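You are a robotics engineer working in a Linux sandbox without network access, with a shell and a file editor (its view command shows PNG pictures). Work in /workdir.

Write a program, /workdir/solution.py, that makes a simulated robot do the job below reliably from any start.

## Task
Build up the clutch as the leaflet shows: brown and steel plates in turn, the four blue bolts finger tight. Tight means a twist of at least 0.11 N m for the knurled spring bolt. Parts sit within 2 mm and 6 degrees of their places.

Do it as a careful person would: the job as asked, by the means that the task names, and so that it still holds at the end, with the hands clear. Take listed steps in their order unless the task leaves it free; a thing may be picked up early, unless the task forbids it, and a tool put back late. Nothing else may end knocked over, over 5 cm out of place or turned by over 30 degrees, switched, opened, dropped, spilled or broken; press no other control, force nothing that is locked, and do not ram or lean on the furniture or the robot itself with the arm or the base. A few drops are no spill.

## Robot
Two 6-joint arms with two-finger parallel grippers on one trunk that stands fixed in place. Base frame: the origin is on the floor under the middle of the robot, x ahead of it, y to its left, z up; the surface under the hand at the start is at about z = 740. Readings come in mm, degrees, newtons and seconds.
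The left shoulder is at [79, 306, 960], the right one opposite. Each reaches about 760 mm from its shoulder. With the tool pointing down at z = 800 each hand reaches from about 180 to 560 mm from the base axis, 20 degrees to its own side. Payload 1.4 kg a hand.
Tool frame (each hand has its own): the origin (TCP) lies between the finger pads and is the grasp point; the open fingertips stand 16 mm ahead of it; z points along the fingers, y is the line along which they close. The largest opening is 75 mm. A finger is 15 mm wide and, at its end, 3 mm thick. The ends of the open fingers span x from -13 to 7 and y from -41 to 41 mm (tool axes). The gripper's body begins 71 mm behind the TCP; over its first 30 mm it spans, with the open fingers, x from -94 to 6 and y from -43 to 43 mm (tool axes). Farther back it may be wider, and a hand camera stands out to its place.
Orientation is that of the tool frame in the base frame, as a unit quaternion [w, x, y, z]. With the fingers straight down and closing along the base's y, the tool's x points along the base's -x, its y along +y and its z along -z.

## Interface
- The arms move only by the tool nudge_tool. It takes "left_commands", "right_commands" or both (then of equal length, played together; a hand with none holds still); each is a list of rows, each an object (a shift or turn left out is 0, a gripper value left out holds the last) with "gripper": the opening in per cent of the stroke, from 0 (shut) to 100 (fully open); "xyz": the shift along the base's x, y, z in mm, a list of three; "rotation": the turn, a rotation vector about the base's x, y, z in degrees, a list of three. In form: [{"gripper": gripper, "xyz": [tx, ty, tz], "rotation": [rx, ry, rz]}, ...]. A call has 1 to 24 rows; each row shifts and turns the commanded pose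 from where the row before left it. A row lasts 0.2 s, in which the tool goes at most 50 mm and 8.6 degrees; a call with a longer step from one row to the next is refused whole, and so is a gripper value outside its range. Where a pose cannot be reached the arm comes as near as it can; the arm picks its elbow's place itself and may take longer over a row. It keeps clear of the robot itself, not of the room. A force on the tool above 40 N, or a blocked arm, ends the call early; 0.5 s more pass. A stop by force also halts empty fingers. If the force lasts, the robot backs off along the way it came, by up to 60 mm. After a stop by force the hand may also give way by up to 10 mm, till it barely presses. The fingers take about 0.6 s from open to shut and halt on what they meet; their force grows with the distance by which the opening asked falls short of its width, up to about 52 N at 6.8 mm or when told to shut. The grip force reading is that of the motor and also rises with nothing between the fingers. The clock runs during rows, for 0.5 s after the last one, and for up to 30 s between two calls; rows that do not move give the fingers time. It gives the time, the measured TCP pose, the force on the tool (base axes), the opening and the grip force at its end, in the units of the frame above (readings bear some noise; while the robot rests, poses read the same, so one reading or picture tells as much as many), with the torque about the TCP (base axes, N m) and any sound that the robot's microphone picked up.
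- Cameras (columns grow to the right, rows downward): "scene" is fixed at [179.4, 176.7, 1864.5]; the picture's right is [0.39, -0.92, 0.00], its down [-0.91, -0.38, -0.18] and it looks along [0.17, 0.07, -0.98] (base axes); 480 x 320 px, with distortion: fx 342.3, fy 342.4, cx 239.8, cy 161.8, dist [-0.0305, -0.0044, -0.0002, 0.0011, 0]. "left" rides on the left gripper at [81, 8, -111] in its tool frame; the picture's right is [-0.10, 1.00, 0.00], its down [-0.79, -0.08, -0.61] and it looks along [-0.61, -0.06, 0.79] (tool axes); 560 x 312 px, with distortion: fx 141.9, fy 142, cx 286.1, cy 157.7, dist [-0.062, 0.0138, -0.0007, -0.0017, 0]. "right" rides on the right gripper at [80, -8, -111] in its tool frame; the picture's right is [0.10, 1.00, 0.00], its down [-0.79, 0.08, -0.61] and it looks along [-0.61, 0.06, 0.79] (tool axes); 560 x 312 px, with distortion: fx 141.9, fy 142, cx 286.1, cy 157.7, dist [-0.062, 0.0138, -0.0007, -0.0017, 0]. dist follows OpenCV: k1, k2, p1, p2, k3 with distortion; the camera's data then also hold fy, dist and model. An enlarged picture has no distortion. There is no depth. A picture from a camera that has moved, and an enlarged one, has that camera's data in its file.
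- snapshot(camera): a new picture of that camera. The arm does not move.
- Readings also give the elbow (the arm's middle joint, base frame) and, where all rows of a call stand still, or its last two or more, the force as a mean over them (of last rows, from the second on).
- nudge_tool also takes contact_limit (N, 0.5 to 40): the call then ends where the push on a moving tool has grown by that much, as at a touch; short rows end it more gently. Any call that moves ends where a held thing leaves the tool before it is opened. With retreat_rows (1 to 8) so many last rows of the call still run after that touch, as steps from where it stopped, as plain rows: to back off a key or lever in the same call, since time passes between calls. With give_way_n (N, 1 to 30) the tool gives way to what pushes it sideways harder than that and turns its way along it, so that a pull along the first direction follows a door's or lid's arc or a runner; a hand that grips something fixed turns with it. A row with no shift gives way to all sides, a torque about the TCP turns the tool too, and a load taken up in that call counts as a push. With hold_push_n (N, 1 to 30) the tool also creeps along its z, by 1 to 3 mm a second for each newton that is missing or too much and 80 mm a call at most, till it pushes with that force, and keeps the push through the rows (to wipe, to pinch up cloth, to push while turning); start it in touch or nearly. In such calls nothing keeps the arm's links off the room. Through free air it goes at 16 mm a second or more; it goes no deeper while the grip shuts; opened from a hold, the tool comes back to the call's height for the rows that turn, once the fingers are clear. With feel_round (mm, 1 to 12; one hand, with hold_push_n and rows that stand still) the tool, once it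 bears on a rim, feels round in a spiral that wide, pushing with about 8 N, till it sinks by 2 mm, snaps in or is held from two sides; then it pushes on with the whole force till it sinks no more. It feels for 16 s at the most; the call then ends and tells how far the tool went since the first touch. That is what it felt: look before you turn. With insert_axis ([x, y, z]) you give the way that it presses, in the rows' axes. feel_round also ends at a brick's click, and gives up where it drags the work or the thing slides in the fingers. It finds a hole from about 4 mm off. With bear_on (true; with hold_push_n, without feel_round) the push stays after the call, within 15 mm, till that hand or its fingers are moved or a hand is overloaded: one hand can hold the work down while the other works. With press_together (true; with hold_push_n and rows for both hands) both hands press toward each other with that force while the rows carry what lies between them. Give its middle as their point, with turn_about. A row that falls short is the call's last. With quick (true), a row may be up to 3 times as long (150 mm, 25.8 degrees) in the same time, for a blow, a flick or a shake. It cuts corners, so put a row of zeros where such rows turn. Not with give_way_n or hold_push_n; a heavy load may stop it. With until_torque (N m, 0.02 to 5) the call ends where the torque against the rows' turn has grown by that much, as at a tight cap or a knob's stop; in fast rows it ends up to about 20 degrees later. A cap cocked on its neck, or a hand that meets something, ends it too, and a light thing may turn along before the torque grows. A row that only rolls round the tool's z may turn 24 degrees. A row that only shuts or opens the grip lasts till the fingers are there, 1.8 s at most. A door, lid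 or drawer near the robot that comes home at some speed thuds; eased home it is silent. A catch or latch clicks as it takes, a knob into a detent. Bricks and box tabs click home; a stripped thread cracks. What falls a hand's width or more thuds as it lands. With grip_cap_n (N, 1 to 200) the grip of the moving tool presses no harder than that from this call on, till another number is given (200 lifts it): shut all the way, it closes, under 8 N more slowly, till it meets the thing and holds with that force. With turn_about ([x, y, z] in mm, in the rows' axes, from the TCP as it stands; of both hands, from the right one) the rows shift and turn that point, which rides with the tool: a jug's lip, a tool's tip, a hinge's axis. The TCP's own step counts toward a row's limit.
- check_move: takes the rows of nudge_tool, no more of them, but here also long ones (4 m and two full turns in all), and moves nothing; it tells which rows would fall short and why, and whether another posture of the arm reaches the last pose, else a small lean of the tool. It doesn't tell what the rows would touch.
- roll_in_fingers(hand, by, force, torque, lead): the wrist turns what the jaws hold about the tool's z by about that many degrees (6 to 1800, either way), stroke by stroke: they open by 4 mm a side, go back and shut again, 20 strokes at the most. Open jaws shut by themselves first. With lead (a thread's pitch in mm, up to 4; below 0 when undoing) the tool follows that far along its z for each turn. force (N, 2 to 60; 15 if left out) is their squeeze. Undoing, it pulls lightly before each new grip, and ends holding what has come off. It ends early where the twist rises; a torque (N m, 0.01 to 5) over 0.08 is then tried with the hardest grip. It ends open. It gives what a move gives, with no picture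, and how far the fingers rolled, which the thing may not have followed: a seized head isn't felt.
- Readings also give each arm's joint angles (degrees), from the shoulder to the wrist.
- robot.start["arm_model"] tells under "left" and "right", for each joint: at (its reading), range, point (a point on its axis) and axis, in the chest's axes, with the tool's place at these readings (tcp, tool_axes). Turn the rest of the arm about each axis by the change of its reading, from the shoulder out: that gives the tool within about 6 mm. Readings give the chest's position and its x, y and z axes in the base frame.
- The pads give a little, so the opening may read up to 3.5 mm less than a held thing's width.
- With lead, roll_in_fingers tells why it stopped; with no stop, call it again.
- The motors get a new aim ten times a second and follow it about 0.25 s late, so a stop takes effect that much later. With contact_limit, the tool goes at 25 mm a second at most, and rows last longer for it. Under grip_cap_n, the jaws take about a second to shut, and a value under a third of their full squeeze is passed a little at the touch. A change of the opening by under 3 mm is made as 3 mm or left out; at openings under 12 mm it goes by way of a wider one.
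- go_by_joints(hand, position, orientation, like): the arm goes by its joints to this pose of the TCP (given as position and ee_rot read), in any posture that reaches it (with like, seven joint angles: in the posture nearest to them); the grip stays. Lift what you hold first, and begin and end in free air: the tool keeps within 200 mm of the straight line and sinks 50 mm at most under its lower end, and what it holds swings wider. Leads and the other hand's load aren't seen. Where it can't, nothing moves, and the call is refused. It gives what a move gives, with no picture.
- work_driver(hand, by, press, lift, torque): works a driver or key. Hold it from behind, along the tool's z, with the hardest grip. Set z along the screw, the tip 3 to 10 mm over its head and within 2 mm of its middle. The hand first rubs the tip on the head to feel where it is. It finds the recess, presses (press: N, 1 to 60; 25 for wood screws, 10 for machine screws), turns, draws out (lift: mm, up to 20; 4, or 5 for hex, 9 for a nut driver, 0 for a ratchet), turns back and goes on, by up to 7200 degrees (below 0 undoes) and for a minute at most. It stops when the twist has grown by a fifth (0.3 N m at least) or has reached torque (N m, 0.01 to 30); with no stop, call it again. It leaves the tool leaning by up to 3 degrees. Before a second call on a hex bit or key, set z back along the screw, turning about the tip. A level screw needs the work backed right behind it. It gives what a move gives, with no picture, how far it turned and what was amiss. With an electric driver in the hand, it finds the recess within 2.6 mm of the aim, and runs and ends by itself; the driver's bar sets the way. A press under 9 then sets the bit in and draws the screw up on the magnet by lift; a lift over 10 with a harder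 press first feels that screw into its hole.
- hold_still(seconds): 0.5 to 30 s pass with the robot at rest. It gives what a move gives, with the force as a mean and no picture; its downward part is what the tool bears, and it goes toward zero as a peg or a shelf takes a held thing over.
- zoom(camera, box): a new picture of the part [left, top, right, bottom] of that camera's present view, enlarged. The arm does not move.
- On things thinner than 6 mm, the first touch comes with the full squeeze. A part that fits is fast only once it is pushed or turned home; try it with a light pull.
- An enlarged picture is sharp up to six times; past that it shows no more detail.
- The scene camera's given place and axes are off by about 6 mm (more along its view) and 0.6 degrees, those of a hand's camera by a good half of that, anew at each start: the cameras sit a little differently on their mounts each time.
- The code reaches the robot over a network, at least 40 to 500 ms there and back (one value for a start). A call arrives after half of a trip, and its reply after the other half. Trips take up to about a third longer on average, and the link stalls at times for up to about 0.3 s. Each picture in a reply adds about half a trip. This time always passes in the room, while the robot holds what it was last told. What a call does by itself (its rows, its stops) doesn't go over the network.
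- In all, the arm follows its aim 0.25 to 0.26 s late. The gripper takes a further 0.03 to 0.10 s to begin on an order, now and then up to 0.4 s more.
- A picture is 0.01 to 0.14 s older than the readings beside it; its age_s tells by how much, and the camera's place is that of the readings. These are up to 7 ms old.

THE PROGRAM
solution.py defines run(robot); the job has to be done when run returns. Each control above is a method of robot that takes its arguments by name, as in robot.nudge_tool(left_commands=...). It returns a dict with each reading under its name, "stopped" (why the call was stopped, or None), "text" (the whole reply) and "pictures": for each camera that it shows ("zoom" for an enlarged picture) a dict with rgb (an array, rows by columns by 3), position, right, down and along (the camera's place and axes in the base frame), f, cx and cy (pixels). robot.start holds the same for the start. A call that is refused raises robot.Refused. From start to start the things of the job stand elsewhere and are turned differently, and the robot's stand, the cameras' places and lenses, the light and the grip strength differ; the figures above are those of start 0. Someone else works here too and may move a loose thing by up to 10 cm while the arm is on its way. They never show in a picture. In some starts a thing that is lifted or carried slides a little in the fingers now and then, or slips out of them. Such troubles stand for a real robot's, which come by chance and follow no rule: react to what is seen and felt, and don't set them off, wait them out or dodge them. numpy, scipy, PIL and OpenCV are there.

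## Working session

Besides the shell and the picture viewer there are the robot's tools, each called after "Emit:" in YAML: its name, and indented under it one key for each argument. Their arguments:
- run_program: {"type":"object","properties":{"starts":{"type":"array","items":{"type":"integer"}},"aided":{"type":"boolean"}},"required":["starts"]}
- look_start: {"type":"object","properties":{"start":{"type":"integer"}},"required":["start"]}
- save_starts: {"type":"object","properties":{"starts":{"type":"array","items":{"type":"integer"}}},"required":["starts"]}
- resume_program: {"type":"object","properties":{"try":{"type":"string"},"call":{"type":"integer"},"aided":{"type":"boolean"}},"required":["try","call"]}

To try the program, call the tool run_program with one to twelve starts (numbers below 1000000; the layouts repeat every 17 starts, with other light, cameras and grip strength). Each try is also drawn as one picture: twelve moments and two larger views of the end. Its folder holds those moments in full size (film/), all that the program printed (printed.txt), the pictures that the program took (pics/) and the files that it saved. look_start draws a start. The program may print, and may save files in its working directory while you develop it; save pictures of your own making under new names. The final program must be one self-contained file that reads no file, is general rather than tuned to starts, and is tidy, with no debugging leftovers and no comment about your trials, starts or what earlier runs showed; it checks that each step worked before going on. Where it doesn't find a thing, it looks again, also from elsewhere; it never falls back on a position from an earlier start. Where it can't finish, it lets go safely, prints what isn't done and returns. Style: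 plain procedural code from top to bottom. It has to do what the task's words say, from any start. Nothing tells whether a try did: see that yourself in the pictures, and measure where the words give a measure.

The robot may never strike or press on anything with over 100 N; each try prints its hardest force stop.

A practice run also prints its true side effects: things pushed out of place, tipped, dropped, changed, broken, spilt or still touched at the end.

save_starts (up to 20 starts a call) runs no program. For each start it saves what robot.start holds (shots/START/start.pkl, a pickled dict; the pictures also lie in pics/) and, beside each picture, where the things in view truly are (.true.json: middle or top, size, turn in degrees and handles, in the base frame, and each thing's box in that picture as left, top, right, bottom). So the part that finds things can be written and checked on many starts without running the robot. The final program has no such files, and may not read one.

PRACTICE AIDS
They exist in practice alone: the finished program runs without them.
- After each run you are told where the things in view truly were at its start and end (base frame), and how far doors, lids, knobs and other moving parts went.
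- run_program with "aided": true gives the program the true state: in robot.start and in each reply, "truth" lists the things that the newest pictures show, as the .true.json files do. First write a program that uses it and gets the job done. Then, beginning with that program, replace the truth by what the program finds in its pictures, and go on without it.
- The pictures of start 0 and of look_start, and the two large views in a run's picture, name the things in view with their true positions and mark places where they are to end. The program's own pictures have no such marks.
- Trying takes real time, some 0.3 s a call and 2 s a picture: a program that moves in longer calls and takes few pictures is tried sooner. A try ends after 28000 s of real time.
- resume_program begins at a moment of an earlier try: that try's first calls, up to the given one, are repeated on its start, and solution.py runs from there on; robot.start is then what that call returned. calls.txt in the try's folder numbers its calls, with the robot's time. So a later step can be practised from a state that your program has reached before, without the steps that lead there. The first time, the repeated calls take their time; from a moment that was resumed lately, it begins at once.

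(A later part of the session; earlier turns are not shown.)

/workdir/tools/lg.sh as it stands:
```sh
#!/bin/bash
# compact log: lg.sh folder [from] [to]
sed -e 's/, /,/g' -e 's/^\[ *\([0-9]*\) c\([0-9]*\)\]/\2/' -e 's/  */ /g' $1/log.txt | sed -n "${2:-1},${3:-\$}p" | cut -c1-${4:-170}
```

```bash
cd /workdir; cat src/i_bolts* src/j_main* src/z_dev*; cat /tmp/drop.py /tmp/t4.py
```

```text
# ---------------------------------------------------------------- turning the bolts
# A stroke is a list of tool poses round a post, for fingertips at the level of the post's foot.

BOSS_TOP = 69.0
LEAST_TWIST = 0.11
LIGHT_GRIP, FIRM_GRIP = 14, 40


def bolt_height(bot, post, guesses):
    """The height of the bolt's head over the table, from a picture; None if it isn't seen in the post."""
    view = see_basket(bot, 12, outline(bot["shift"][BUILDER] @ post, 12, BOLT_TIGHT, max(guesses) + 14))
    axis = bot["shift"][BUILDER] @ post
    view["hidden"] = covering(bot, BUILDER, with_held=False)
    pose, share = max([refit(view, bolt_shape, axis @ flat(0, 0, guess), (0.25, 0.25, 3, 0.3, 0.3, 1), first=(6, 5)) for guess in guesses],
                      key=lambda fit: fit[1])
    off = (inv(axis) @ pose)[:3, 3]
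    draw(view, bolt_shape, pose, share, 'bolt')
    say('   bolt', share, off)
    return off[2] if share > 0.5 and np.hypot(*off[:2]) < 2.5 and BOLT_TIGHT - 2 < off[2] < 81 else None


def find_head(bot, spot):
    """Like bolt_height, for a bolt at any depth, with more looks from other sides if need be."""
    post = locate(bot, "basket") @ flat(*spot, 0)
    head = bolt_height(bot, post, np.arange(BOLT_TIGHT, 80, 2))
    for aside in [(0, 0), (0, 90), (0, -90)]:
        if head is None:
            watch_from(bot, BUILDER, post[:2, 3] + aside, 60)
            head = bolt_height(bot, post, np.arange(BOLT_TIGHT, 80, 2))
    return head


def plan_stroke(bot, post):
    """The longest easy clockwise stroke round the post, and its angle."""
    axis = bot["shift"][BUILDER] @ post
    toward = bearing_of(axis[:3, 3], shoulder(BUILDER)) - yaw_of(axis)
    options = []
    for lean in range(12, 57, 4):
        ends = []
        for way in (1, -1):
            for swing in range(0, 76, 4):
                T = axis @ flat(0, 0, 80) @ grasp_pose(FINGERTIPS, toward + way * swing, lean)
                if joint_margin(BUILDER, T) < 7 or inverse(BUILDER, T)[2] < 47 or apply(T, CAMERA_BODY)[0] < TRUNK_FRONT:
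                    break
            ends.append(swing - 4)
        options.append((sum(ends) - 1.3 * lean, lean, ends))
    _, lean, (before, after) = max(options)
    if before + after < 20:
        raise RuntimeError("the bolt is out of reach")
    say('stroke', lean, before, after)
    headings = np.linspace(toward + before, toward - after, int(np.ceil((before + after) / 34)) + 1)
    return [post @ grasp_pose(FINGERTIPS, heading, lean) for heading in headings], before + after


def stroke_sighting(bot, pose, height):
    return {"goal": bot["shift"][BUILDER] @ raised(pose, height), "up": bot["shift"][BUILDER][:3, 2], "point": [0, 0, FINGER_END]}


def learn_stroke(bot, stroke, height, opening):
    """Swings the empty hand over the bolt.  Gives where it has to be sent for each pose of the stroke, and where it is sent now."""
    def sight(pose=stroke[0]):
        see_basket(bot, 20)
        return stroke_sighting(bot, pose, height)

    travel(bot, BUILDER, stroke_sighting(bot, stroke[0], height)["goal"], opening)
    path = [steer(bot, BUILDER, sight, 0.0, 13.0, 3.0, (-2.0, 3.0), 3.0)["goal"]]
    sent = bot["pose"][BUILDER]
    for before, pose in zip(stroke, stroke[1:]):
        goal = path[-1] @ inv(before) @ pose
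        move(bot, BUILDER, [(goal, 12)], origin=sent)
        sent = goal
        shift, turn = difference(bot["pose"][BUILDER], sight(pose)["goal"])
        say('   learn', shift, turn)
        path.append(frame(goal[:3, 3] + shift, exp6(np.r_[0, 0, 0, turn])[:3, :3] @ goal[:3, :3]))
    return path, sent


def twist_on(bot, post):
    """The torque with which the bolt bears against the hand, about the post, with the joints' friction in it."""
    axis, reply = bot["shift"][BUILDER] @ post, bot["reply"]
    lever = (bot["pose"][BUILDER] - axis)[:3, 3] / 1000
    return float((np.array(reply[BUILDER + "_moment"]) + np.cross(lever, reply[BUILDER + "_wrist_force"])) @ axis[:3, 2])


def swing(bot, sent, poses, squeeze):
    """Grips the bolt and turns the hand through the poses.  The fingers may slide round the head.  Gives where the hand is sent now."""
    rows = [grip_row(0)] + rows_through(sent, [(T, 12) for T in poses]) + [STILL] * 3
    stopped = play(bot, BUILDER, rows, grip_cap_n=squeeze)
    if stopped and "left the tool" not in stopped:
        raise RuntimeError(f"the {BUILDER} arm stopped: {stopped}")
    return bot["pose"][BUILDER] if stopped else poses[-1]


def swing_back(bot, sent, passed, start, width):
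    """Lets go of the bolt, swings back over the poses that were passed, well over the boss, and comes down at the start."""
    rows = rows_through(sent, [(raised(T, 16), 8) for T in [sent] + passed[::-1]] + way_down(BUILDER, start, 16))
    rows[3].update(grip_row(width + 14))
    send(bot, BUILDER, [grip_row(width + 4)] + rows + [STILL])


def tighten(bot, spot, head):
    """Turns the bolt that stands in a post, stroke by stroke, till it is down and a firm grip has twice felt it tight."""
    post, width = locate(bot, "basket") @ flat(*spot, 0), KINDS["bolt"]["width"]
    stroke, angle = plan_stroke(bot, post)
    learned, sent = learn_stroke(bot, stroke, head + 19, width + 14)
    start = raised(learned[0], -16.5)
    move(bot, BUILDER, [(T, 12) for T in learned[-2:0:-1]] + way_down(BUILDER, start, 16), origin=sent)
    free, felt, doubts = [], 0, 0

    def sight():
        nonlocal head, doubts
        seen = bolt_height(bot, post, head + np.array([0, -2, 2]))
        head, doubts = (head, doubts + 1) if seen is None else ((head + seen) / 2, doubts)
        return stroke_sighting(bot, stroke[0], max(head + 2.5, BOSS_TOP + 2))

    for count in range(int(360 * 11 / angle)):
        goal = steer(bot, BUILDER, sight, 0.0, 15.0, 3.0, (-1.8, 1.8), 4.0)["goal"]
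        sent = bot["pose"][BUILDER]
        start = frame((sent + goal)[:3, 3] / 2, goal[:3, :3])
        path = [frame((goal - learned[0])[:3, 3]) @ T for T in learned[1:]]
        if head > BOLT_TIGHT + 1.5 and count < 360 * 8 / angle or not free:
            made, sent = len(path), swing(bot, sent, path, LIGHT_GRIP)
            free.append(twist_on(bot, post))
            say('  stroke', count, 'head', head, 'twist', free[-1], bot['opening'][BUILDER], bot['reply']['left_finger_force'], (bot['pose'][BUILDER] - path[-1])[:3, 3], bot['reply']['left_wrist_force'])
        else:
            for made in range(1, len(path) + 1):
                sent = swing(bot, sent, [path[made - 1]], FIRM_GRIP)
                twist = twist_on(bot, post) - np.clip(np.median(free), -0.05, 0.15)
                say('  firm', count, made, 'head', head, 'twist', twist, bot['opening'][BUILDER], bot['reply']['left_finger_force'], (bot['pose'][BUILDER] - path[made - 1])[:3, 3], np.linalg.norm(difference(bot['pose'][BUILDER], path[made - 1])[1]))
                if twist > 1.4 * LEAST_TWIST and bot["opening"][BUILDER] > width - 4 and head < BOLT_TIGHT + 1.3:
                    felt += 1
                    break
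        if bot["opening"][BUILDER] > width - 4:
            head, doubts = max(BOLT_TIGHT, head - angle / 360 * made / len(path)), max(0, doubts - 1)
        else:
            doubts += 2
        if felt == 2 or doubts > 5:
            break
        swing_back(bot, sent, path[:made - 1], start, width)
    send(bot, BUILDER, [grip_row(width + 4)])
    lift(bot, BUILDER, 50, bot["shift"][BUILDER][:3, 2], sent)
    if felt < 2:
        raise RuntimeError("the bolt doesn't get tight")


# ---------------------------------------------------------------- the job

MOST_TROUBLES = 10
MOST_ACTIONS = 30


def recover(bot):
    """After a trouble: lifts the hands clear, and makes sure of where the basket and the green tray stand."""
    for hand in SIDE:
        if bot["pose"][hand][2, 3] < CARRY_HEIGHT + 10:
            if not bot["held"][hand] and bot["opening"][hand] > 4:
                send(bot, hand, [grip_row(bot["opening"][hand] + 6)])
            lift(bot, hand, max(20.0, CARRY_HEIGHT + 25 - bot["pose"][hand][2, 3]))
    check_landmarks(bot)


def fetch(bot, name, spot, troubles):
    """Takes the next part of this kind: into the builder's hand, or else to a place where the builder can take it."""
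    plan = pick(bot, *whereabouts(bot, name, troubles), basket_target(bot, KINDS[name], spot))
    if plan["target"] is None:
        lay_down(bot, plan["hand"])
    elif not plan["target"]["guided"]:
        set_down(bot, plan["hand"], plan["target"])


def finish(bot, name, spot, height):
    """Tells whether the part that was let go over its seat sits there, after pressing or turning it home."""
    if name == "bolt":
        head = find_head(bot, spot)
        if head is None:
            return False
        tighten(bot, spot, head)
    return settle(bot, name, spot, height)


def build_in(bot, name, spot, height, errors):
    """Does one step of the leaflet, and tells whether it is done."""
    troubles, shaken, tries_with_grip = 0, False, 0
    bot["failed grips"] = []
    for _ in range(MOST_ACTIONS):
        try:
            if shaken:
                recover(bot)
                shaken = False
            holder = next((hand for hand in SIDE if bot["held"][hand]), None)
            tries_with_grip = tries_with_grip + 1 if holder else 0
            if holder and bot["held"][holder]["for basket"] and tries_with_grip % 4 in (1, 2):
                set_part(bot, BUILDER, basket_target(bot, KINDS[name], spot))
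            elif holder:
                put_away(bot, holder)
            elif bot["loose"] is not None and np.linalg.norm((bot["loose"] - apply(locate(bot, "basket"), [*spot, 0]))[:2]) < 30 and finish(bot, name, spot, height):
                bot["loose"] = None
                return True
            else:
                fetch(bot, name, spot, troubles)
        except errors as trouble:
            print(f"{name}: {trouble}")
            trouble_hook(bot, name, trouble)
            troubles, shaken = troubles + 1, True
            if troubles > MOST_TROUBLES:
                break
    return False


def withdraw(bot, errors):
    """Puts down what the hands hold and takes them clear."""
    for hand in SIDE:
        for attempt in range(4):
            try:
                if attempt or bot["steps"]:
                    recover(bot)
                if bot["held"][hand]:
                    put_away(bot, hand)
                park(bot, hand)
                break
            except errors as trouble:
                print(f"{hand} hand: {trouble}")


def build(bot, errors):
    while bot["steps"] and build_in(bot, *bot["steps"][0], errors):
        name, spot, height = bot["steps"].pop(0)
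        bot["solids"] += [(spot, inner, outer, low + height, high + height) for _, inner, outer, low, high in KINDS[name]["solids"]]
        done_hook(bot, name, spot)
    withdraw(bot, errors)
    if bot["steps"]:
        print("Not built in:", ", ".join(step[0] for step in bot["steps"]))
    else:
        print("The clutch is built up and its four bolts are tight.")


def run(robot):
    bot, errors = connect(robot), (RuntimeError, ValueError, cv2.error, robot.Refused)
    for hand in SIDE:
        calibrate_mount(bot, hand)
    build(bot, errors)


# ---- development hooks (not part of the final program)
import time, pickle, traceback
DEV = {'n': 0, 't0': time.time(), 'calls': 0, 't': 0.0}
def say(*a):
    print('[%4d c%d]' % (DEV['t'], DEV['calls']), *[np.round(x, 2).tolist() if isinstance(x, (np.ndarray, float)) else x for x in a], file=open('log.txt', 'a'))
def draw(view, shape, T, share, label):
    if 'im' not in view['slopes']: view['slopes']['im'] = [cv2.resize(np.clip(view['image'], 0, 255).astype(np.uint8)[:, :, ::-1], None, fx=1.5, fy=1.5, interpolation=cv2.INTER_CUBIC), 0]
    im = view['slopes']['im']; E, px, n = edges_in_view(view, T, visible(view, shape, T))
    if len(E):
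        off, st = match_edges(view, px, n, E[:, 6:], 2)
        for u, o, s in zip(px, off, st):
            cv2.circle(im[0], tuple(np.round(((u + .5) * 1.5 - .5) * 8).astype(int)), 6, (0, 255, 0) if s > 0 and abs(o) < 1 else (0, 0, 255), -1, cv2.LINE_AA, 3)
    im[1] += 1
    cv2.putText(im[0], '%s %.2f' % (label, share), (4, 18 * im[1]), 0, .5, (0, 255, 255), 1)
    cv2.imwrite('v%04d.jpg' % DEV['calls'], im[0], [1, 80])
_enlarged = enlarged
def enlarged(bot, camera, low, high):
    v = _enlarged(bot, camera, low, high); h = bot['held'].get(camera); DEV['n'] += 1
    pickle.dump(dict(n=DEV['n'], call=DEV['calls'], hand=camera, camera=v['camera'], pose=bot['pose'][camera], mount=bot['mount'][camera], opening=bot['opening'].get(camera, 0), shift=bot['shift'][camera],
                     places={k: bot['places'][k] for k in ('basket', 'green tray')}, solids=bot['solids'], held=h and {k: h[k] for k in h if k != 'part'}, name=h and h['part']['name'], step=len(STEPS) - len(bot['steps'])), open('views.pkl', 'ab'))
    return v
class Spy:
    def __init__(self, robot): self.r = robot; self.start = robot.start; self.Refused = robot.Refused
    def __getattr__(self, k):
        f = getattr(self.r, k)
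        def g(**a):
            if time.time() - DEV['t0'] > DEV.get('limit', 5400): raise TimeoutError('dev limit')
            DEV['calls'] += 1; r = f(**a); DEV['t'] = r.get('t', DEV['t'])
            if r.get('stopped'): say('STOP', r['stopped'], r.get('left_wrist_force'), r.get('right_wrist_force'))
            for l in r.get('text', '').split('\n'):
                if 'sound' in l or 'short' in l: say('TEXT', l[:200])
            return r
        return g
_connect = connect
def connect(robot):
    pickle.dump(robot.start['pictures'], open('lens.pkl', 'wb')); return _connect(Spy(robot))
def true_things(bot, camera='left'):
    t = bot['robot'].snapshot(camera=camera).get('truth') or []; return t['things'] if isinstance(t, dict) else t
WORD = {'pressure plate': 'red pres', 'push rod': 'rod', 'needle bearing': 'bearing', 'spring': 'clutch spring', 'brown plate': 'brown', 'steel plate': 'steel'}
def keep(bot):
    pickle.dump({k: v for k, v in bot.items() if k not in ('robot', 'reply', 'held', 'lens')}, open('bot%d.pkl' % DEV['calls'], 'wb'))
def done_hook(bot, name, spot):
    t = true_things(bot) if 'truth' in bot['robot'].start else []; b = [x for x in t if 'basket' in x['name']]
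    if b:
        c = b[0]['centre']; t = [x for x in t if WORD.get(name, name) in x['name'] and np.hypot(x['centre'][0] - c[0], x['centre'][1] - c[1]) < 70]
        say('TRUE', name, c[:2], b[0]['yaw'], [(x['centre'][0] - c[0], x['centre'][1] - c[1], x['foot_top_z'], x['tilt']) for x in t])
    say('DONE', len(STEPS) - len(bot['steps']), name, 'real %d cpu %d' % (time.time() - DEV['t0'], time.process_time())); keep(bot)
def trouble_hook(bot, name, trouble):
    say('TROUBLE', name, type(trouble).__name__, trouble)
    if not isinstance(trouble, RuntimeError): say(traceback.format_exc())
    keep(bot)
    if bot['loose'] is not None and 'truth' in bot['robot'].start:
        say('LOOSE', name, bot['loose'], [(x['centre'], x['foot_top_z'], x['tilt']) for x in true_things(bot) if WORD.get(name, name) in x['name'] and 'tray' not in x['name']])
ERRORS = lambda robot: (RuntimeError, ValueError, cv2.error, robot.Refused)
def resume(robot, path):
    bot = pickle.load(open(path, 'rb')); bot['robot'] = Spy(robot); bot['lens'] = bot.get('lens') or pickle.load(open(path.rsplit('/', 1)[0] + '/lens.pkl', 'rb')); bot['held'] = dict.fromkeys(SIDE)
    take_reading(bot, bot['robot'].hold_still(seconds=0.5)); return bot
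_run = run
def run(robot):
    try: _run(robot)
    except TimeoutError: say('LIMIT')
    except Exception: say('CRASH', traceback.format_exc()); raise
LAYOUTS = [(499,291),(501,162),(590,79),(502,132),(669,135),(491,241),(536,234),(548,131),(526,137),(586,149),(507,105),(497,172),(501,97),(534,54),(564,12),(598,157),(639,27)]
def layout_of(robot):
    t = robot.start['truth']; t = t['things'] if isinstance(t, dict) else t
    c = [x for x in t if 'basket' in x['name']][0]['centre']
    return int(np.argmin([np.hypot(c[0] - x, c[1] - y) for x, y in LAYOUTS]))
def let_fall(bot, target, rng, top=0.7):
    hand = BUILDER; held = bot['held'][hand]; part = held['part']
    bot["shift"][hand] = bot["last shift"].get((hand, 'basket'), bot["shift"][hand])
    costs = turn_costs(hand, target_site(bot, hand, part, target), inv(held["pose"]), part["period"] or 5)
    held["turn"] = min(costs, key=costs.get)
    goal = raised(aim_at(bot, hand, target)["goal"], max(0, TABLE + POST_TOP - target["place"][2, 3] - part["low"]) + 25)
    here = bot['pose'][hand]; height = CARRY_HEIGHT + FINGER_END + part["tip"] - part["low"]
    start, end = [raised(T, max(0.0, height - T[2, 3])) for T in (here, raised(goal, 12))]
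    rows = rows_through(here, [(start, 36)] + cruise(hand, start, end)) + [STILL] * 3
    k = int(rng.uniform(0, top) * (len(rows) - 3))
    rows[k] = {**rows[k], **grip_row(part['width'] + 12)}
    play(bot, hand, rows[:k + 2]); lose_hold(bot, hand); play(bot, hand, [STILL] * 3); play(bot, hand, [grip_row(0)])
    say('DROP', part['name'], bot['loose'], k, len(rows) - 3)
    raise RuntimeError('dropped on purpose')
_bring = bring
def bring(bot, hand, target):
    n = len(bot['steps'])
    if target['guided'] and n in DEV.get('drops', ()):
        DEV['drops'].remove(n); let_fall(bot, target, DEV['rng'])
    return _bring(bot, hand, target)
_finish, _wanted = finish, wanted
def wanted(bot, name): return 1 if name == 'pressure plate' else max(_wanted(bot, name), DEV.get('keep', {}).get(name, 0))
def finish(bot, name, spot, height):
    if name == 'bolt': return find_head(bot, spot) is not None
    if name == 'spring': return True
    return _finish(bot, name, spot, height)
def run(robot):
    global LANE, STEPS
    try:
        DEV['limit'] = 1750
        L = layout_of(robot); DEV['rng'] = np.random.default_rng(L + 100)
        bot = connect(robot)
        for hand in SIDE: calibrate_mount(bot, hand)
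        locate(bot, 'basket')
        steps, drops = {0: (STEPS[:5], range(5)), 3: (STEPS[:5], range(5)), 7: (STEPS[:5], range(5)), 1: (STEPS[7:11], range(4)), 9: (STEPS[7:11], range(4)),
                        5: (STEPS[7:11], (2, 3)), 13: (STEPS[7:11], (2, 3)), 6: (STEPS[12:16], range(4)), 2: (STEPS[12:16], range(4))}.get(L, (STEPS[16:], range(4)))
        if steps[0][0] in SMALL_PARTS:
            bot['vacated'] += [('brown plate', T) for T in bot['places']['brown plate']]; LANE = (0,)
        DEV['keep'] = {n: sum(s[0] == n for s in STEPS) for n in KINDS if all(s[0] != n for s in steps)}
        if steps[0][0] not in SMALL_PARTS: steps = list(STEPS); DEV['keep'] = {}
        STEPS = list(steps); bot['steps'] = list(steps); DEV['drops'] = {len(steps) - k for k in drops}
        build(bot, ERRORS(robot))
    except TimeoutError: say('LIMIT')
    except Exception: say('CRASH', traceback.format_exc())
```

```bash
cd /workdir; tools/lg.sh runs/033_start1 1 200 190
```

```text
1 mount left 0.97 [-4.06,-0.88,3.64,0.08,0.05,0.08]
2 mount right 0.82 [2.75,1.13,-3.22,0.05,0.05,0.01]
32 find scene {'basket': (1,[0.98,0.24]),'green tr': (1,[0.98,0.55]),'brown pl': (4,[1.0,1.0,1.0,1.0,0.29]),'steel pl': (3,[1.0,1.0,1.0,0.52]),'pressure': (1,[0.96,0.31])}
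35 green tray 1.0 ([-0.17,-26.37,-1.74,-3.9,-3.07,3.12],np.float64(1.0))
50 find left {'push rod': (1,[0.71,0.53]),'pusher': (1,[0.85,0.63]),'needle b': (1,[1.0,0.0]),'washer': (1,[1.0,0.81]),'spring': (1,[0.77,0.64,0.58,0.57,0.32]),'bolt': (4,[1.0,1.0,0.93,0.87,
50 plan left push rod [508.0,166.0,776.0] w 8.0 head -62 lean 13 8 cost 30 42
52 green tray 0.88 ([-1.35,11.66,11.58,0.13,0.1,-0.33],np.float64(1.0))
53 find left {'push rod': (1,[0.9,0.45]),'pusher': (1,[0.87,0.28]),'needle b': (0,[0.0,0.0]),'washer': (0,[0.8,0.32]),'spring': (0,[0.22,0.2,0.2,0.16]),'bolt': (2,[1.0,0.93,0.35,0.25,0.22])}
53 found push rod [-2.11,3.74,5.39,-1.19,0.27,0.01] 1.22 4 True
53 plan left push rod [508.0,166.0,776.0] w 8.0 head 63 lean 7 8 cost 35 47
55 green tray 0.85 ([11.97,5.26,2.31,1.22,-1.01,0.16],np.float64(0.82))
56 find left {'push rod': (1,[0.74,0.44]),'pusher': (1,[0.91,0.32]),'needle b': (0,[0.0,0.0]),'washer': (0,[0.27,0.12]),'spring': (0,[0.2,0.19,0.15,0.15,0.14]),'bolt': (2,[0.98,0.84,0.28,0.2
56 found push rod [-0.85,-3.2,-2.7,1.74,-1.01,0.27] 0.92 4 True
56 plan left push rod [508.0,166.0,776.0] w 8.0 head -62 lean 12 8 cost 30 40
59 part 0.11 [1.15,3.59,4.34,0.1,0.16,-0.0]
59 TROUBLE push rod RuntimeError the push rod is lost from sight
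64 basket 0.98 ([0.95,0.47,1.8,0.26,-0.25,0.12],np.float64(1.0))
64 landmark basket [1.46,0.57,0.0,0.0,0.0,0.12]
65 green tray 1.0 ([0.14,0.12,6.64,0.18,-1.07,-0.05],np.float64(1.0))
65 landmark green tray [0.85,0.59,0.0,0.0,0.0,-0.05]
65 plan left push rod [508.0,166.0,776.0] w 8.0 head 58 lean 9 8 cost 36 46
67 green tray 0.84 ([-0.18,-0.31,-1.46,-0.0,-0.25,-0.11],np.float64(0.8))
68 find left {'push rod': (1,[0.76,0.41]),'pusher': (1,[0.87,0.33]),'needle b': (0,[0.0,0.0]),'washer': (0,[0.85,0.28]),'spring': (0,[0.29,0.22,0.22,0.2,0.2]),'bolt': (2,[1.0,0.84,0.27,0.2,0
68 found push rod [-3.21,-0.19,5.09,1.06,-0.72,0.02] 1.28 4 True
68 plan left push rod [508.0,166.0,776.0] w 8.0 head 58 lean 11 8 cost 38 48
70 part 0.82 [-2.18,2.07,-2.57,-0.13,-0.26,-0.0]
70 steer 0.0 aside [-2.28,-2.74,0.23] above 28.23 turn 1.18 pressed 0.0
72 part 0.74 [-2.05,1.39,-2.23,0.09,-0.48,-0.0]
72 steer 0.0 aside [1.37,-3.15,0.3] above 0.77 turn 1.24 pressed 0.0
74 part 0.81 [0.22,0.79,-0.07,-0.48,0.06,-0.01]
74 steer 0.0 aside [-1.34,0.45,-0.04] above 0.38 turn 0.88 pressed 0.0
75 grip 6.9 54.1 [0.95,0.59,-0.4,-0.64,0.52,-0.31]
79 DROP push rod [463.69,187.45,842.29] 7 11
79 TROUBLE push rod RuntimeError dropped on purpose
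80 LOOSE push rod [463.69,187.45,842.29] [([405.0,223.0,744.0],[739.0,749.0],90)]
82 basket 0.97 ([0.96,0.44,1.78,0.24,-0.27,0.06],np.float64(1.0))
82 landmark basket [1.47,0.54,0.0,0.0,0.0,0.06]
83 green tray 1.0 ([0.15,0.1,6.62,0.21,-0.91,-0.04],np.float64(1.0))
83 landmark green tray [0.86,0.58,0.0,0.0,0.0,-0.04]
85 basket 0.99 ([-3.88,-17.92,-14.28,-1.37,0.59,0.08],np.float64(1.0))
95 fallen push rod [(np.float64(0.46),[356.0,179.0,9.0],4),(np.float64(0.29),[462.0,116.0,-7.0],98),(0.26,[293.0,20.0,11.0],85),(np.float64(0.25),[278.0,99.0,1.0],83)]
97 basket 0.99 ([9.68,7.28,2.23,1.21,-0.93,-0.2],np.float64(1.0))
108 fallen push rod [(0.7,[355.0,221.0,20.0],2),(np.float64(0.49),[395.0,231.0,9.0],11),(0.45,[352.0,185.0,7.0],92),(0.42,[466.0,6.0,17.0],87)]
110 basket 0.98 ([-18.52,-17.1,-7.73,-2.48,1.8,-0.15],np.float64(1.0))
120 fallen push rod [(np.float64(0.57),[487.0,214.0,15.0],8),(0.43,[486.0,233.0,17.0],98),(0.39,[646.0,56.0,7.0],91),(0.32,[488.0,16.0,30.0],5)]
120 plan left push rod [508.0,166.0,776.0] w 8.0 head -17 lean 13 8 cost 1 11
122 green tray 1.0 ([-9.81,-11.54,-8.96,-1.61,0.49,-0.08],np.float64(0.8))
123 fallen push rod [(0.77,[403.0,226.0,20.0],7),(np.float64(0.5),[353.0,179.0,19.0],92),(np.float64(0.44),[352.0,180.0,22.0],86),(np.float64(0.42),[355.0,216.0,9.0],8)]
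123 found push rod [45.93,2.92,-0.95,-5.79,6.35,6.34] 6.73 0 True
123 plan left push rod [508.0,166.0,776.0] w 8.0 head -11 lean 12 8 cost 9 20
126 part 0.24 [-1.91,8.38,-2.29,0.24,-0.13,-0.01]
126 TROUBLE push rod RuntimeError the push rod is lost from sight
127 LOOSE push rod [463.69,187.45,842.29] [([405.0,223.0,744.0],[739.0,749.0],90)]
132 basket 0.98 ([1.06,0.48,1.61,0.26,-0.32,0.09],np.float64(1.0))
132 landmark basket [1.52,0.56,0.0,0.0,0.0,0.09]
133 green tray 1.0 ([0.14,0.08,6.37,0.53,-0.64,-0.04],np.float64(1.0))
133 landmark green tray [0.83,0.54,0.0,0.0,0.0,-0.04]
135 basket 0.99 ([6.15,-6.33,-4.52,0.25,0.07,0.09],np.float64(1.0))
149 fallen push rod [(0.69,[412.0,228.0,28.0],2),(0.34,[451.0,-29.0,13.0],90),(0.33,[523.0,-12.0,8.0],75),(0.32,[525.0,-13.0,6.0],106)]
151 basket 0.99 ([9.3,7.69,2.31,1.16,-0.88,-0.19],np.float64(1.0))
164 fallen push rod [(0.58,[301.0,17.0,6.0],95),(0.37,[453.0,-36.0,8.0],89),(0.36,[350.0,-13.0,16.0],87),(0.33,[455.0,-11.0,9.0],84)]
166 basket 0.98 ([-18.62,-16.54,-7.53,-2.47,1.79,-0.11],np.float64(1.0))
177 fallen push rod [(0.75,[678.0,267.0,5.0],89),(0.62,[461.0,115.0,22.0],5),(np.float64(0.5),[688.0,269.0,-4.0],95),(0.41,[383.0,-30.0,17.0],11)]
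177 plan left push rod None w 36 head -6 lean 46 89 cost 6 137
179 basket 0.79 ([2.61,13.46,1.99,1.04,-1.24,-1.4],np.float64(0.08))
180 fallen push rod [(0.63,[726.0,216.0,21.0],9),(0.63,[700.0,289.0,5.0],91),(0.61,[698.0,287.0,6.0],89),(0.6,[696.0,260.0,4.0],88)]
180 found push rod [28.65,-43.43,-27.28,76.26,-41.03,-32.25] 9.3 0 False
180 plan left push rod [508.0,166.0,776.0] w 8.0 head -2 lean 51 56 cost 71 225
181 STOP stopped in row 5 (left hand): the force on the tool passed its limit at 40 N (the readings are from after the stop); the commanded pose is now the measured one [7.9,-1.8,-1.2] [0.1,
181 TROUBLE push rod RuntimeError the left arm stopped: stopped in row 5 (left hand): the force on the tool passed its limit at 40 N (the readings are from after the stop); the commanded pos
182 LOOSE push rod [463.69,187.45,842.29] [([405.0,223.0,744.0],[739.0,749.0],90)]
185 basket 0.97 ([0.94,0.48,1.82,0.27,-0.26,0.13],np.float64(1.0))
185 landmark basket [1.45,0.58,0.0,0.0,0.0,0.13]
186 green tray 1.0 ([0.15,0.12,6.42,0.5,-0.69,-0.02],np.float64(1.0))
186 landmark green tray [0.84,0.58,0.0,0.0,0.0,-0.02]
188 basket 0.99 ([8.81,9.07,6.07,1.29,-0.89,0.33],np.float64(1.0))
202 fallen push rod [(0.72,[399.0,230.0,27.0],2),(np.float64(0.64),[395.0,229.0,11.0],4),(0.58,[353.0,182.0,23.0],3),(0.36,[531.0,-78.0,10.0],94)]
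204 basket 0.99 ([9.53,7.45,2.16,1.19,-0.9,-0.18],np.float64(1.0))
218 fallen push rod [(np.float64(0.63),[355.0,218.0,13.0],3),(np.float64(0.47),[360.0,365.0,8.0],11),(0.39,[449.0,-46.0,11.0],81),(0.36,[452.0,-35.0,9.0],92)]
220 basket 0.98 ([-18.69,-17.06,-7.3,-2.51,1.85,-0.17],np.float64(1.0))
232 fallen push rod [(0.77,[689.0,264.0,4.0],92),(np.float64(0.66),[697.0,266.0,-3.0],91),(np.float64(0.6),[694.0,253.0,-1.0],92),(0.6,[486.0,214.0,21.0],6)]
232 plan left push rod None w 36 head -9 lean 46 91 cost 16 150
234 basket 0.0 ([0.0,0.0,0.0,0.0,0.0,0.0],np.float64(0.0))
235 fallen push rod [(0.62,[715.0,213.0,17.0],8),(0.62,[706.0,276.0,5.0],90),(0.62,[704.0,260.0,4.0],93),(0.6,[707.0,270.0,4.0],92)]
235 found push rod [22.4,-29.49,-29.57,67.88,-56.19,-45.05] 8.43 0 False
235 plan left push rod [508.0,166.0,776.0] w 8.0 head -8 lean 57 48 cost 12 99
238 part 0.34 [-3.95,3.76,8.92,1.53,0.85,0.0]
238 TROUBLE push rod RuntimeError the push rod is lost from sight
239 LOOSE push rod [463.69,187.45,842.29] [([405.0,223.0,744.0],[739.0,749.0],90)]
242 LIMIT
```

```bash
cd /workdir; cat tools/pz.py; ls runs/033_start1 | head -80 | tr '\n' ' '; cat runs/033_start1/printed.txt | head -30
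```

```text
# pz.py out cols scale folder call call ...   montage of the zoom pictures of these calls (turned upright), overlays if there are any
import sys; sys.path.insert(0,'/workdir/tools')
from replay import *
out,cols,sc=sys.argv[1],int(sys.argv[2]),float(sys.argv[3]); ims=[]
for a in sys.argv[4:]:
    if not a.rstrip('p').isdigit(): folder='/workdir/runs/'+a; V={v['call']:v for v in views(folder)}; continue
    c=int(a.rstrip('p')); f='%s/v%04d.jpg'%(folder,c)
    im=cv2.imread(f if os.path.exists(f) and not a.endswith('p') else V[c]['file']); im=cv2.resize(im,(int(840*sc),int(468*sc)),interpolation=cv2.INTER_CUBIC)
    if V[c]['hand']!='scene': im=im[::-1,::-1].copy()
    cv2.putText(im,folder[-9:]+' %d'%c,(4,16),0,.5,(0,255,255),1); ims.append(im)
grid(ims,cols,out)
bot126.pkl bot181.pkl bot238.pkl bot59.pkl bot79.pkl calls.txt film film.png lens.pkl log.txt pics printed.txt solution.py v0035.jpg v0052.jpg v0055.jpg v0059.jpg v0064.jpg v0065.jpg v0067.jpg v0070.jpg v0072.jpg v0074.jpg v0082.jpg v0083.jpg v0085.jpg v0097.jpg v0110.jpg v0122.jpg v0126.jpg v0132.jpg v0133.jpg v0135.jpg v0151.jpg v0166.jpg v0179.jpg v0185.jpg v0186.jpg v0188.jpg v0204.jpg v0220.jpg v0234.jpg v0238.jpg views.pkl push rod: the push rod is lost from sight
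push rod: dropped on purpose
push rod: the push rod is lost from sight
push rod: the left arm stopped: stopped in row 5 (left hand): the force on the tool passed its limit at 40 N (the readings are from after the stop); the commanded pose is now the measured one
push rod: the push rod is lost from sight
```

```bash
cd /workdir; python3 tools/pz.py /tmp/a.png 2 0.8 033_start1 56 59 122 123 126 85
```

```text
(no output)
```

View /tmp/a.png

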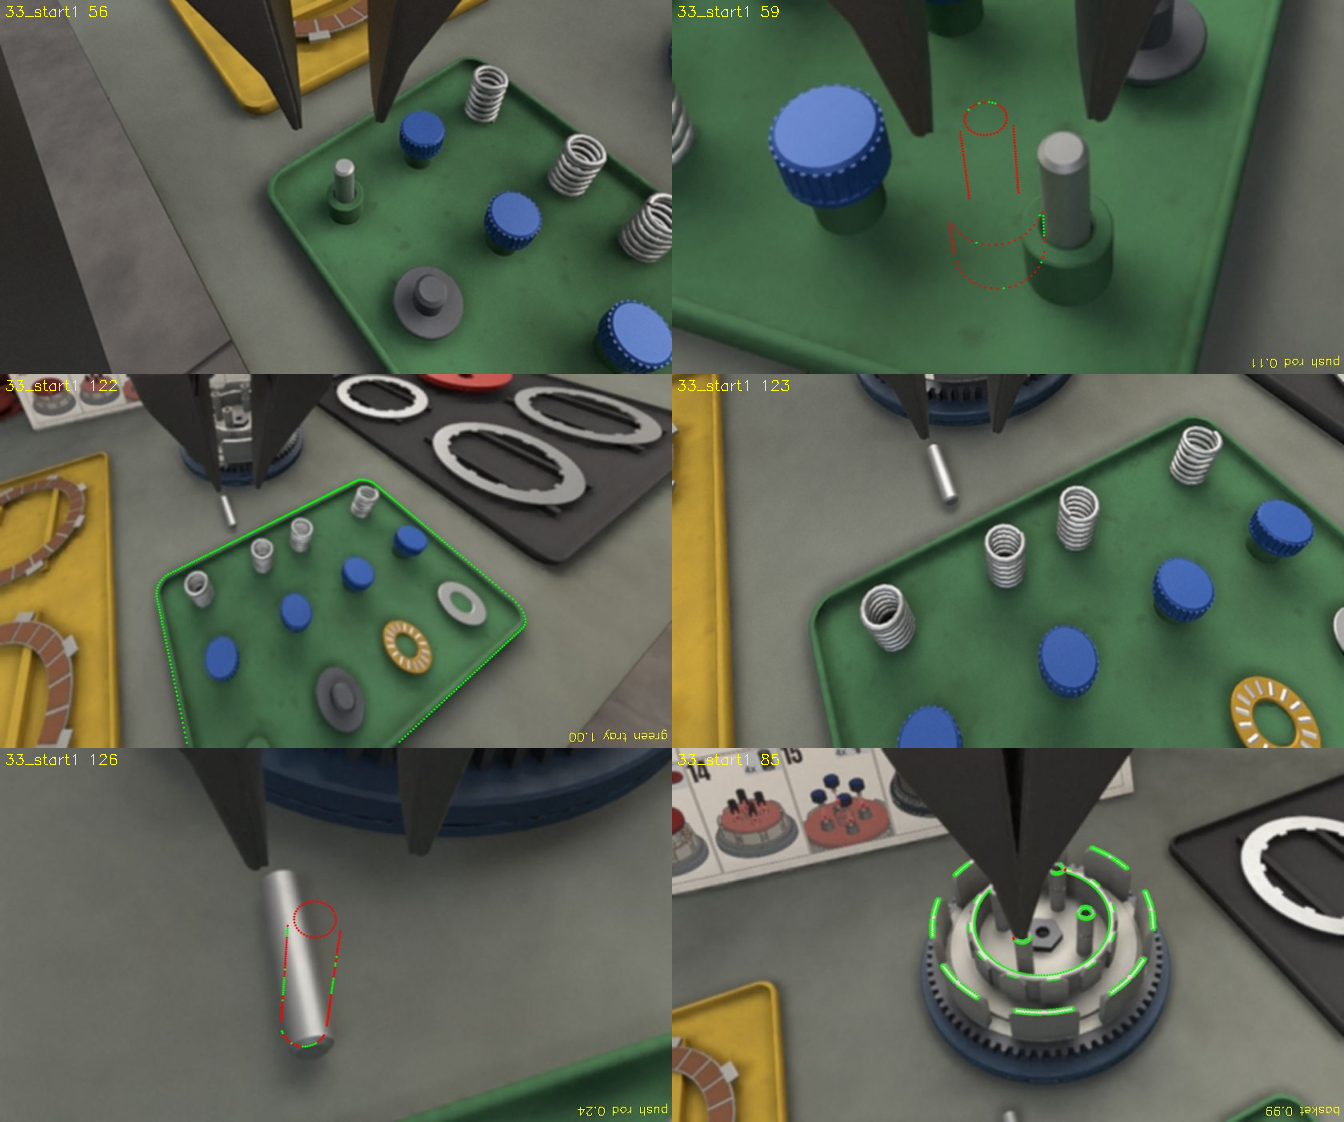

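```bash
cd /workdir; sed -i 's/^sed -e/sed -e "s\/np.float64(\\([-0-9.]*\\))\/\\1\/g" -e/' tools/lg.sh; cat tools/lg.sh; tools/lg.sh runs/033_start6 4 220 150 | grep -v -e ' landmark ' -e 'steer' -e ' lower ' -e ' held ' -e '^[0-9]* basket [01]' | cut -c1-150
```

```text
#!/bin/bash
# compact log: lg.sh folder [from] [to]
sed -e "s/np.float64(\([-0-9.]*\))/\1/g" -e 's/, /,/g' -e 's/^\[ *\([0-9]*\) c\([0-9]*\)\]/\2/' -e 's/  */ /g' $1/log.txt | sed -n "${2:-1},${3:-\$}p" | cut -c1-${4:-170}
38 green tray 0.95 ([-13.1,12.98,-0.86,1.09,2.13,1.97],1.0)
53 find left {'push rod': (0,[0.69,0.55]),'pusher': (1,[0.96,0.59]),'needle b': (1,[1.0,0.0]),'washer': (1,[1.0,0.81]),'spring': (4,[0.84,0.82,0.81,0.
53 plan left spring [557.0,252.0,806.0] w 16.5 head 1 lean 14 16 cost 2 30
55 green tray 0.83 ([6.98,-8.33,-1.65,-0.92,-0.08,0.17],0.93)
56 find left {'push rod': (0,[0.46,0.44]),'pusher': (0,[0.4,0.33]),'needle b': (0,[0.0,0.0]),'washer': (0,[0.25,0.25]),'spring': (2,[0.89,0.85,0.35,0.
56 found spring [-0.21,-0.55,3.39,-0.69,-0.42,0.41] 0.81 4 True
56 plan left spring [557.0,252.0,806.0] w 16.5 head 2 lean 18 20 cost 11 32
58 part 0.65 [1.28,0.79,-1.02,0.08,-0.37,0.0]
60 part 0.58 [0.37,0.96,-0.45,-0.29,-0.02,0.0]
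62 part 0.61 [0.09,-0.07,0.23,-0.38,0.13,-0.0]
63 grip 15.9 57.4 [-0.65,0.32,-0.71,0.15,0.61,0.25]
67 DROP spring [560.76,254.61,852.14] 4 6
67 TROUBLE spring RuntimeError dropped on purpose
68 LOOSE spring [560.76,254.61,852.14] [([448.0,399.0,753.0],[741.0,764.0],90),([402.0,246.0,759.0],[744.0,774.0],0),([416.0,213.0,759.0],[744.0,774.0
71 green tray 0.99 ([0.04,0.06,7.37,0.23,0.7,0.03],1.0)
72 TRUE spring [536.0,234.0] -83.0 []
72 DONE 1 spring real 302 cpu 42
72 plan left spring [524.0,210.0,806.0] w 16.5 head -8 lean 14 16 cost 0 17
74 green tray 0.9 ([-2.99,0.35,0.38,0.26,-0.06,-0.09],0.81)
75 find left {'push rod': (0,[0.45,0.41]),'pusher': (0,[0.38,0.32]),'needle b': (0,[0.0,0.0]),'washer': (0,[0.22,0.22]),'spring': (2,[0.89,0.86,0.33,0
75 found spring [-0.22,-0.21,3.31,-0.6,-0.22,0.4] 0.64 5 True
75 plan left spring [524.0,210.0,806.0] w 16.5 head -13 lean 9 12 cost 3 17
77 part 0.67 [-1.32,0.63,0.54,-0.19,0.68,0.0]
79 part 0.61 [0.31,0.83,-0.14,-0.26,0.63,0.0]
80 grip 15.6 56.8 [0.22,1.0,-0.96,0.56,0.64,-0.21]
84 DROP spring [415.5,240.45,839.36] 0 6
84 TROUBLE spring RuntimeError dropped on purpose
85 LOOSE spring [415.5,240.45,839.36] [([448.0,399.0,753.0],[741.0,764.0],90),([403.0,246.0,759.0],[744.0,774.0],0),([416.0,213.0,759.0],[744.0,774.0]
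88 green tray 0.99 ([0.06,0.05,7.31,0.2,0.58,0.03],1.0)
98 fallen spring [(0.82,[408.0,242.0,22.0],1),(0.62,[449.0,393.0,16.0],92),(0.6,[450.0,392.0,16.0],88),(0.34,[312.0,293.0,24.0],6)]
98 plan left spring [524.0,210.0,806.0] w 16.5 head -8 lean 9 12 cost 1 16
100 green tray 0.91 ([-0.1,1.31,0.66,0.25,-0.09,0.07],0.85)
101 fallen spring [(0.83,[408.0,242.0,21.0],1),(0.46,[428.0,238.0,6.0],85),(0.39,[450.0,195.0,10.0],94),(0.36,[450.0,195.0,8.0],86)]
101 found spring [0.55,0.11,-0.88,-0.37,-0.35,0.0] 1.09 0 True
101 plan left spring [524.0,210.0,806.0] w 16.5 head -8 lean 9 12 cost 1 15
103 part 0.7 [0.32,1.21,0.14,-0.19,0.35,0.01]
105 part 0.59 [-0.29,1.14,-0.86,-0.09,0.34,0.01]
106 grip 15.6 57.2 [0.46,1.58,-0.55,1.0,0.11,0.16]
107 bring left spring 230 5.14 [9.89,48.99,67.17,55.19,90.45,-1.16]
123 TRUE spring [536.0,234.0] -83.0 [(-18.0,-21.0,[770.0,800.0],0)]
123 DONE 2 spring real 587 cpu 74
123 plan left spring [520.0,247.0,806.0] w 16.5 head -13 lean 10 12 cost 1 13
125 green tray 0.92 ([-1.4,0.21,0.83,0.13,0.04,0.05],0.73)
126 find left {'push rod': (0,[0.43,0.39]),'pusher': (0,[0.39,0.39]),'needle b': (0,[0.0,0.0]),'washer': (0,[0.24,0.14]),'spring': (1,[0.86,0.28,0.19]
126 found spring [-0.03,-0.06,3.86,-0.81,-0.15,-0.39] 0.82 1 True
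126 plan left spring [520.0,247.0,806.0] w 16.5 head -13 lean 9 12 cost 1 13
128 part 0.72 [0.09,1.73,0.08,0.11,0.47,0.0]
130 part 0.64 [-0.41,3.52,-2.8,-0.46,0.04,0.02]
132 part 0.59 [0.87,-1.28,1.53,-0.51,-0.01,-0.01]
133 grip 15.6 57.2 [-0.17,-0.65,0.86,0.5,0.11,0.02]
137 DROP spring [428.83,211.88,836.85] 0 5
137 TROUBLE spring RuntimeError dropped on purpose
138 LOOSE spring [428.83,211.88,836.85] [([448.0,399.0,753.0],[741.0,764.0],90),([518.0,213.0,785.0],[770.0,800.0],0),([394.0,212.0,753.0],[743.0,762.
141 green tray 1.0 ([0.04,0.06,7.32,0.26,0.77,0.04],1.0)
151 fallen spring [(0.6,[402.0,207.0,14.0],90),(0.56,[400.0,207.0,13.0],90),(0.46,[396.0,208.0,18.0],91),(0.26,[312.0,295.0,8.0],5)]
162 fallen spring [(0.58,[400.0,209.0,18.0],89),(0.53,[399.0,208.0,17.0],92),(0.52,[451.0,395.0,18.0],85),(0.35,[350.0,302.0,22.0],2)]
172 fallen spring [(0.66,[401.0,206.0,16.0],90),(0.63,[399.0,206.0,16.0],92),(0.48,[394.0,207.0,9.0],84),(0.3,[497.0,186.0,29.0],3)]
172 plan left spring None w 16.5 head 2 lean 5 83 cost 10 130
174 green tray 0.96 ([1.02,0.71,-0.31,0.08,-0.09,-0.11],1.0)
175 fallen spring [(0.65,[402.0,208.0,14.0],91),(0.54,[396.0,208.0,13.0],95),(0.51,[394.0,208.0,13.0],85),(0.03,[449.0,220.0,7.0],6)]
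175 found spring [-0.34,-2.1,-0.57,1.27,-0.33,0.97] 90.82 0 True
175 plan left spring None w 16.5 head 1 lean 5 84 cost 10 133
177 part 0.63 [0.62,-0.19,-1.07,-1.73,0.56,0.0]
179 part 0.57 [0.65,-0.35,-0.51,-1.33,0.65,0.0]
181 part 0.56 [0.47,-0.45,-0.04,-1.4,0.46,0.0]
183 part 0.53 [-0.09,-0.27,0.32,-1.27,0.29,0.0]
184 grip 15.6 57.2 [-0.15,0.98,0.05,1.05,0.12,0.14]
185 lay left 125.83 0 [442.53,511.88,760.67] 300 7 91.8 4.0
189 sink [-0.2,0.0,1.3] [0.1,-0.2,2.0]
190 sink [0.3,-0.5,0.1] [-1.6,-1.6,1.5]
191 sink [0.3,0.0,0.5] [-0.6,0.1,1.6]
192 sink [0.2,0.0,1.3] [0.3,-0.6,2.6]
193 sink [0.1,-0.7,-0.1] [-1.4,-2.0,1.7]
194 sink [-0.2,0.0,-0.1] [-0.4,0.0,2.3]
195 sink [-0.4,-0.3,1.4] [0.1,-1.2,3.1]
196 sink [-0.9,-0.4,4.2] [0.4,-1.0,10.8]
197 sink [-1.3,-0.1,7.0] [-3.5,-2.3,19.4]
209 fallen spring [(0.64,[449.0,396.0,16.0],89),(0.57,[434.0,506.0,15.0],91),(0.55,[433.0,507.0,14.0],91),(0.5,[393.0,397.0,15.0],10)]
212 green tray 0.0 ([0.0,0.0,0.0,0.0,0.0,0.0],0.0)
220 fallen spring [(0.67,[459.0,390.0,17.0],90),(0.53,[442.0,502.0,17.0],89),(0.52,[441.0,504.0,17.0],91),(0.3,[459.0,392.0,17.0],3)]
220 plan left spring None w 30.5 head 32 lean 5 90 cost 11 126
223 fallen spring [(0.6,[450.0,395.0,19.0],85),(0.59,[450.0,393.0,19.0],95),(0.23,[457.0,406.0,15.0],8),(0.22,[508.0,345.0,11.0],90)]
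223 found spring [4.02,-1.3,39.39,-177.31,-0.25,-10.37] 84.71 0 True
223 plan left spring None w 30.5 head 27 lean 5 85 cost 9 150
225 part 0.64 [0.02,4.17,0.25,-4.19,-5.57,-0.0]
227 part 0.64 [-1.71,-0.5,-0.74,-3.21,-6.9,0.0]
229 part 0.52 [-3.67,2.16,-0.7,1.27,-5.09,0.0]
231 part 0.53 [1.73,-2.06,-2.63,-2.99,-6.69,0.02]
233 part 0.5 [-0.95,0.5,2.5,-5.53,-4.14,-0.02]
235 part 0.5 [-0.02,-1.13,-0.21,-6.16,-3.2,-0.01]
237 part 0.45 [-0.98,0.98,-0.18,-7.89,-4.24,0.03]
239 part 0.53 [0.49,1.01,-0.82,-6.24,-2.65,0.0]
240 grip 30.0 15.4 [-2.3,3.87,-0.56,2.11,1.25,0.55]
241 lay left 110.24 0 [438.0,507.25,760.24] 30 42 83.69 2.78
245 sink [0.1,-0.1,-0.3] [-0.4,-0.3,3.0]
246 sink [0.3,0.0,-1.5] [-0.6,-1.1,3.1]
247 sink [1.1,0.0,0.0] [-1.6,-0.8,2.1]
248 sink [2.5,0.9,0.7] [1.0,-0.9,0.9]
249 sink [5.2,1.9,3.3] [0.4,0.4,3.5]
250 sink [7.7,3.7,5.5] [-1.1,-0.9,4.1]
262 fallen spring [(0.53,[430.0,503.0,16.0],92),(0.52,[469.0,531.0,17.0],91),(0.5,[432.0,508.0,17.0],91),(0.41,[317.0,463.0,16.0],8)]
265 green tray 0.0 ([0.0,0.0,0.0,0.0,0.0,0.0],0.0)
273 fallen spring [(0.67,[475.0,527.0,21.0],90),(0.65,[438.0,502.0,20.0],89),(0.63,[437.0,503.0,21.0],91),(0.46,[404.0,545.0,18.0],7)]
273 plan left spring [520.0,247.0,806.0] w 16.5 head -53 lean 39 56 cost 173 229
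276 fallen spring [(0.52,[435.0,512.0,16.0],93),(0.5,[438.0,510.0,20.0],87),(0.49,[476.0,534.0,24.0],88),(0.44,[486.0,521.0,15.0],10)]
276 found spring [-32.36,-23.71,-11.28,-4.79,-7.52,179.64] 92.86 0 False
276 plan left spring [520.0,247.0,806.0] w 16.5 head 123 lean 30 56 cost 65 121
277 TEXT left hand out of reach,approached as far as the arm can: row 6 (row 6: joint 4 at its end (1 is at the shoulder); short by 1.0 mm and 4.0 deg
278 TEXT left hand out of reach,approached as far as the arm can: row 1 (row 1: joint 4 at its end (1 is at the shoulder); short by 8.0 mm and 1.0 deg
278 TROUBLE spring RuntimeError the left arm fell short of its goal
279 LOOSE spring [447.45,528.6,760.5] [([470.0,534.0,753.0],[741.0,764.0],90),([518.0,213.0,785.0],[770.0,800.0],0),([430.0,510.0,753.0],[742.0,764.0]
281 TEXT left hand out of reach,approached as far as the arm can: row 4 (row 4: joint 4 at its end (1 is at the shoulder); short by 5.0 mm and 0.0 deg
284 green tray 1.0 ([0.04,0.04,7.28,0.27,0.76,0.04],1.0)
295 fallen spring [(0.52,[472.0,531.0,15.0],89),(0.52,[469.0,530.0,12.0],93),(0.51,[428.0,507.0,20.0],94),(0.46,[314.0,462.0,18.0],3)]
298 green tray 0.0 ([0.0,0.0,0.0,0.0,0.0,0.0],0.0)
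308 fallen spring [(0.67,[438.0,502.0,20.0],89),(0.65,[477.0,526.0,19.0],90),(0.63,[437.0,504.0,20.0],90),(0.43,[404.0,546.0,18.0],8)]
308 plan left spring [520.0,247.0,806.0] w 16.5 head 123 lean 41 48 cost 76 135
311 fallen spring [(0.53,[479.0,530.0,20.0],91),(0.52,[436.0,504.0,18.0],87),(0.51,[477.0,530.0,14.0],91),(0.19,[490.0,548.0,7.0],19)]
311 found spring [-44.36,-24.94,2.73,-6.71,1.81,-120.05] 90.98 0 False
311 plan left spring None w 30.5 head 39 lean 12 91 cost 8 132
312 LIMIT
```

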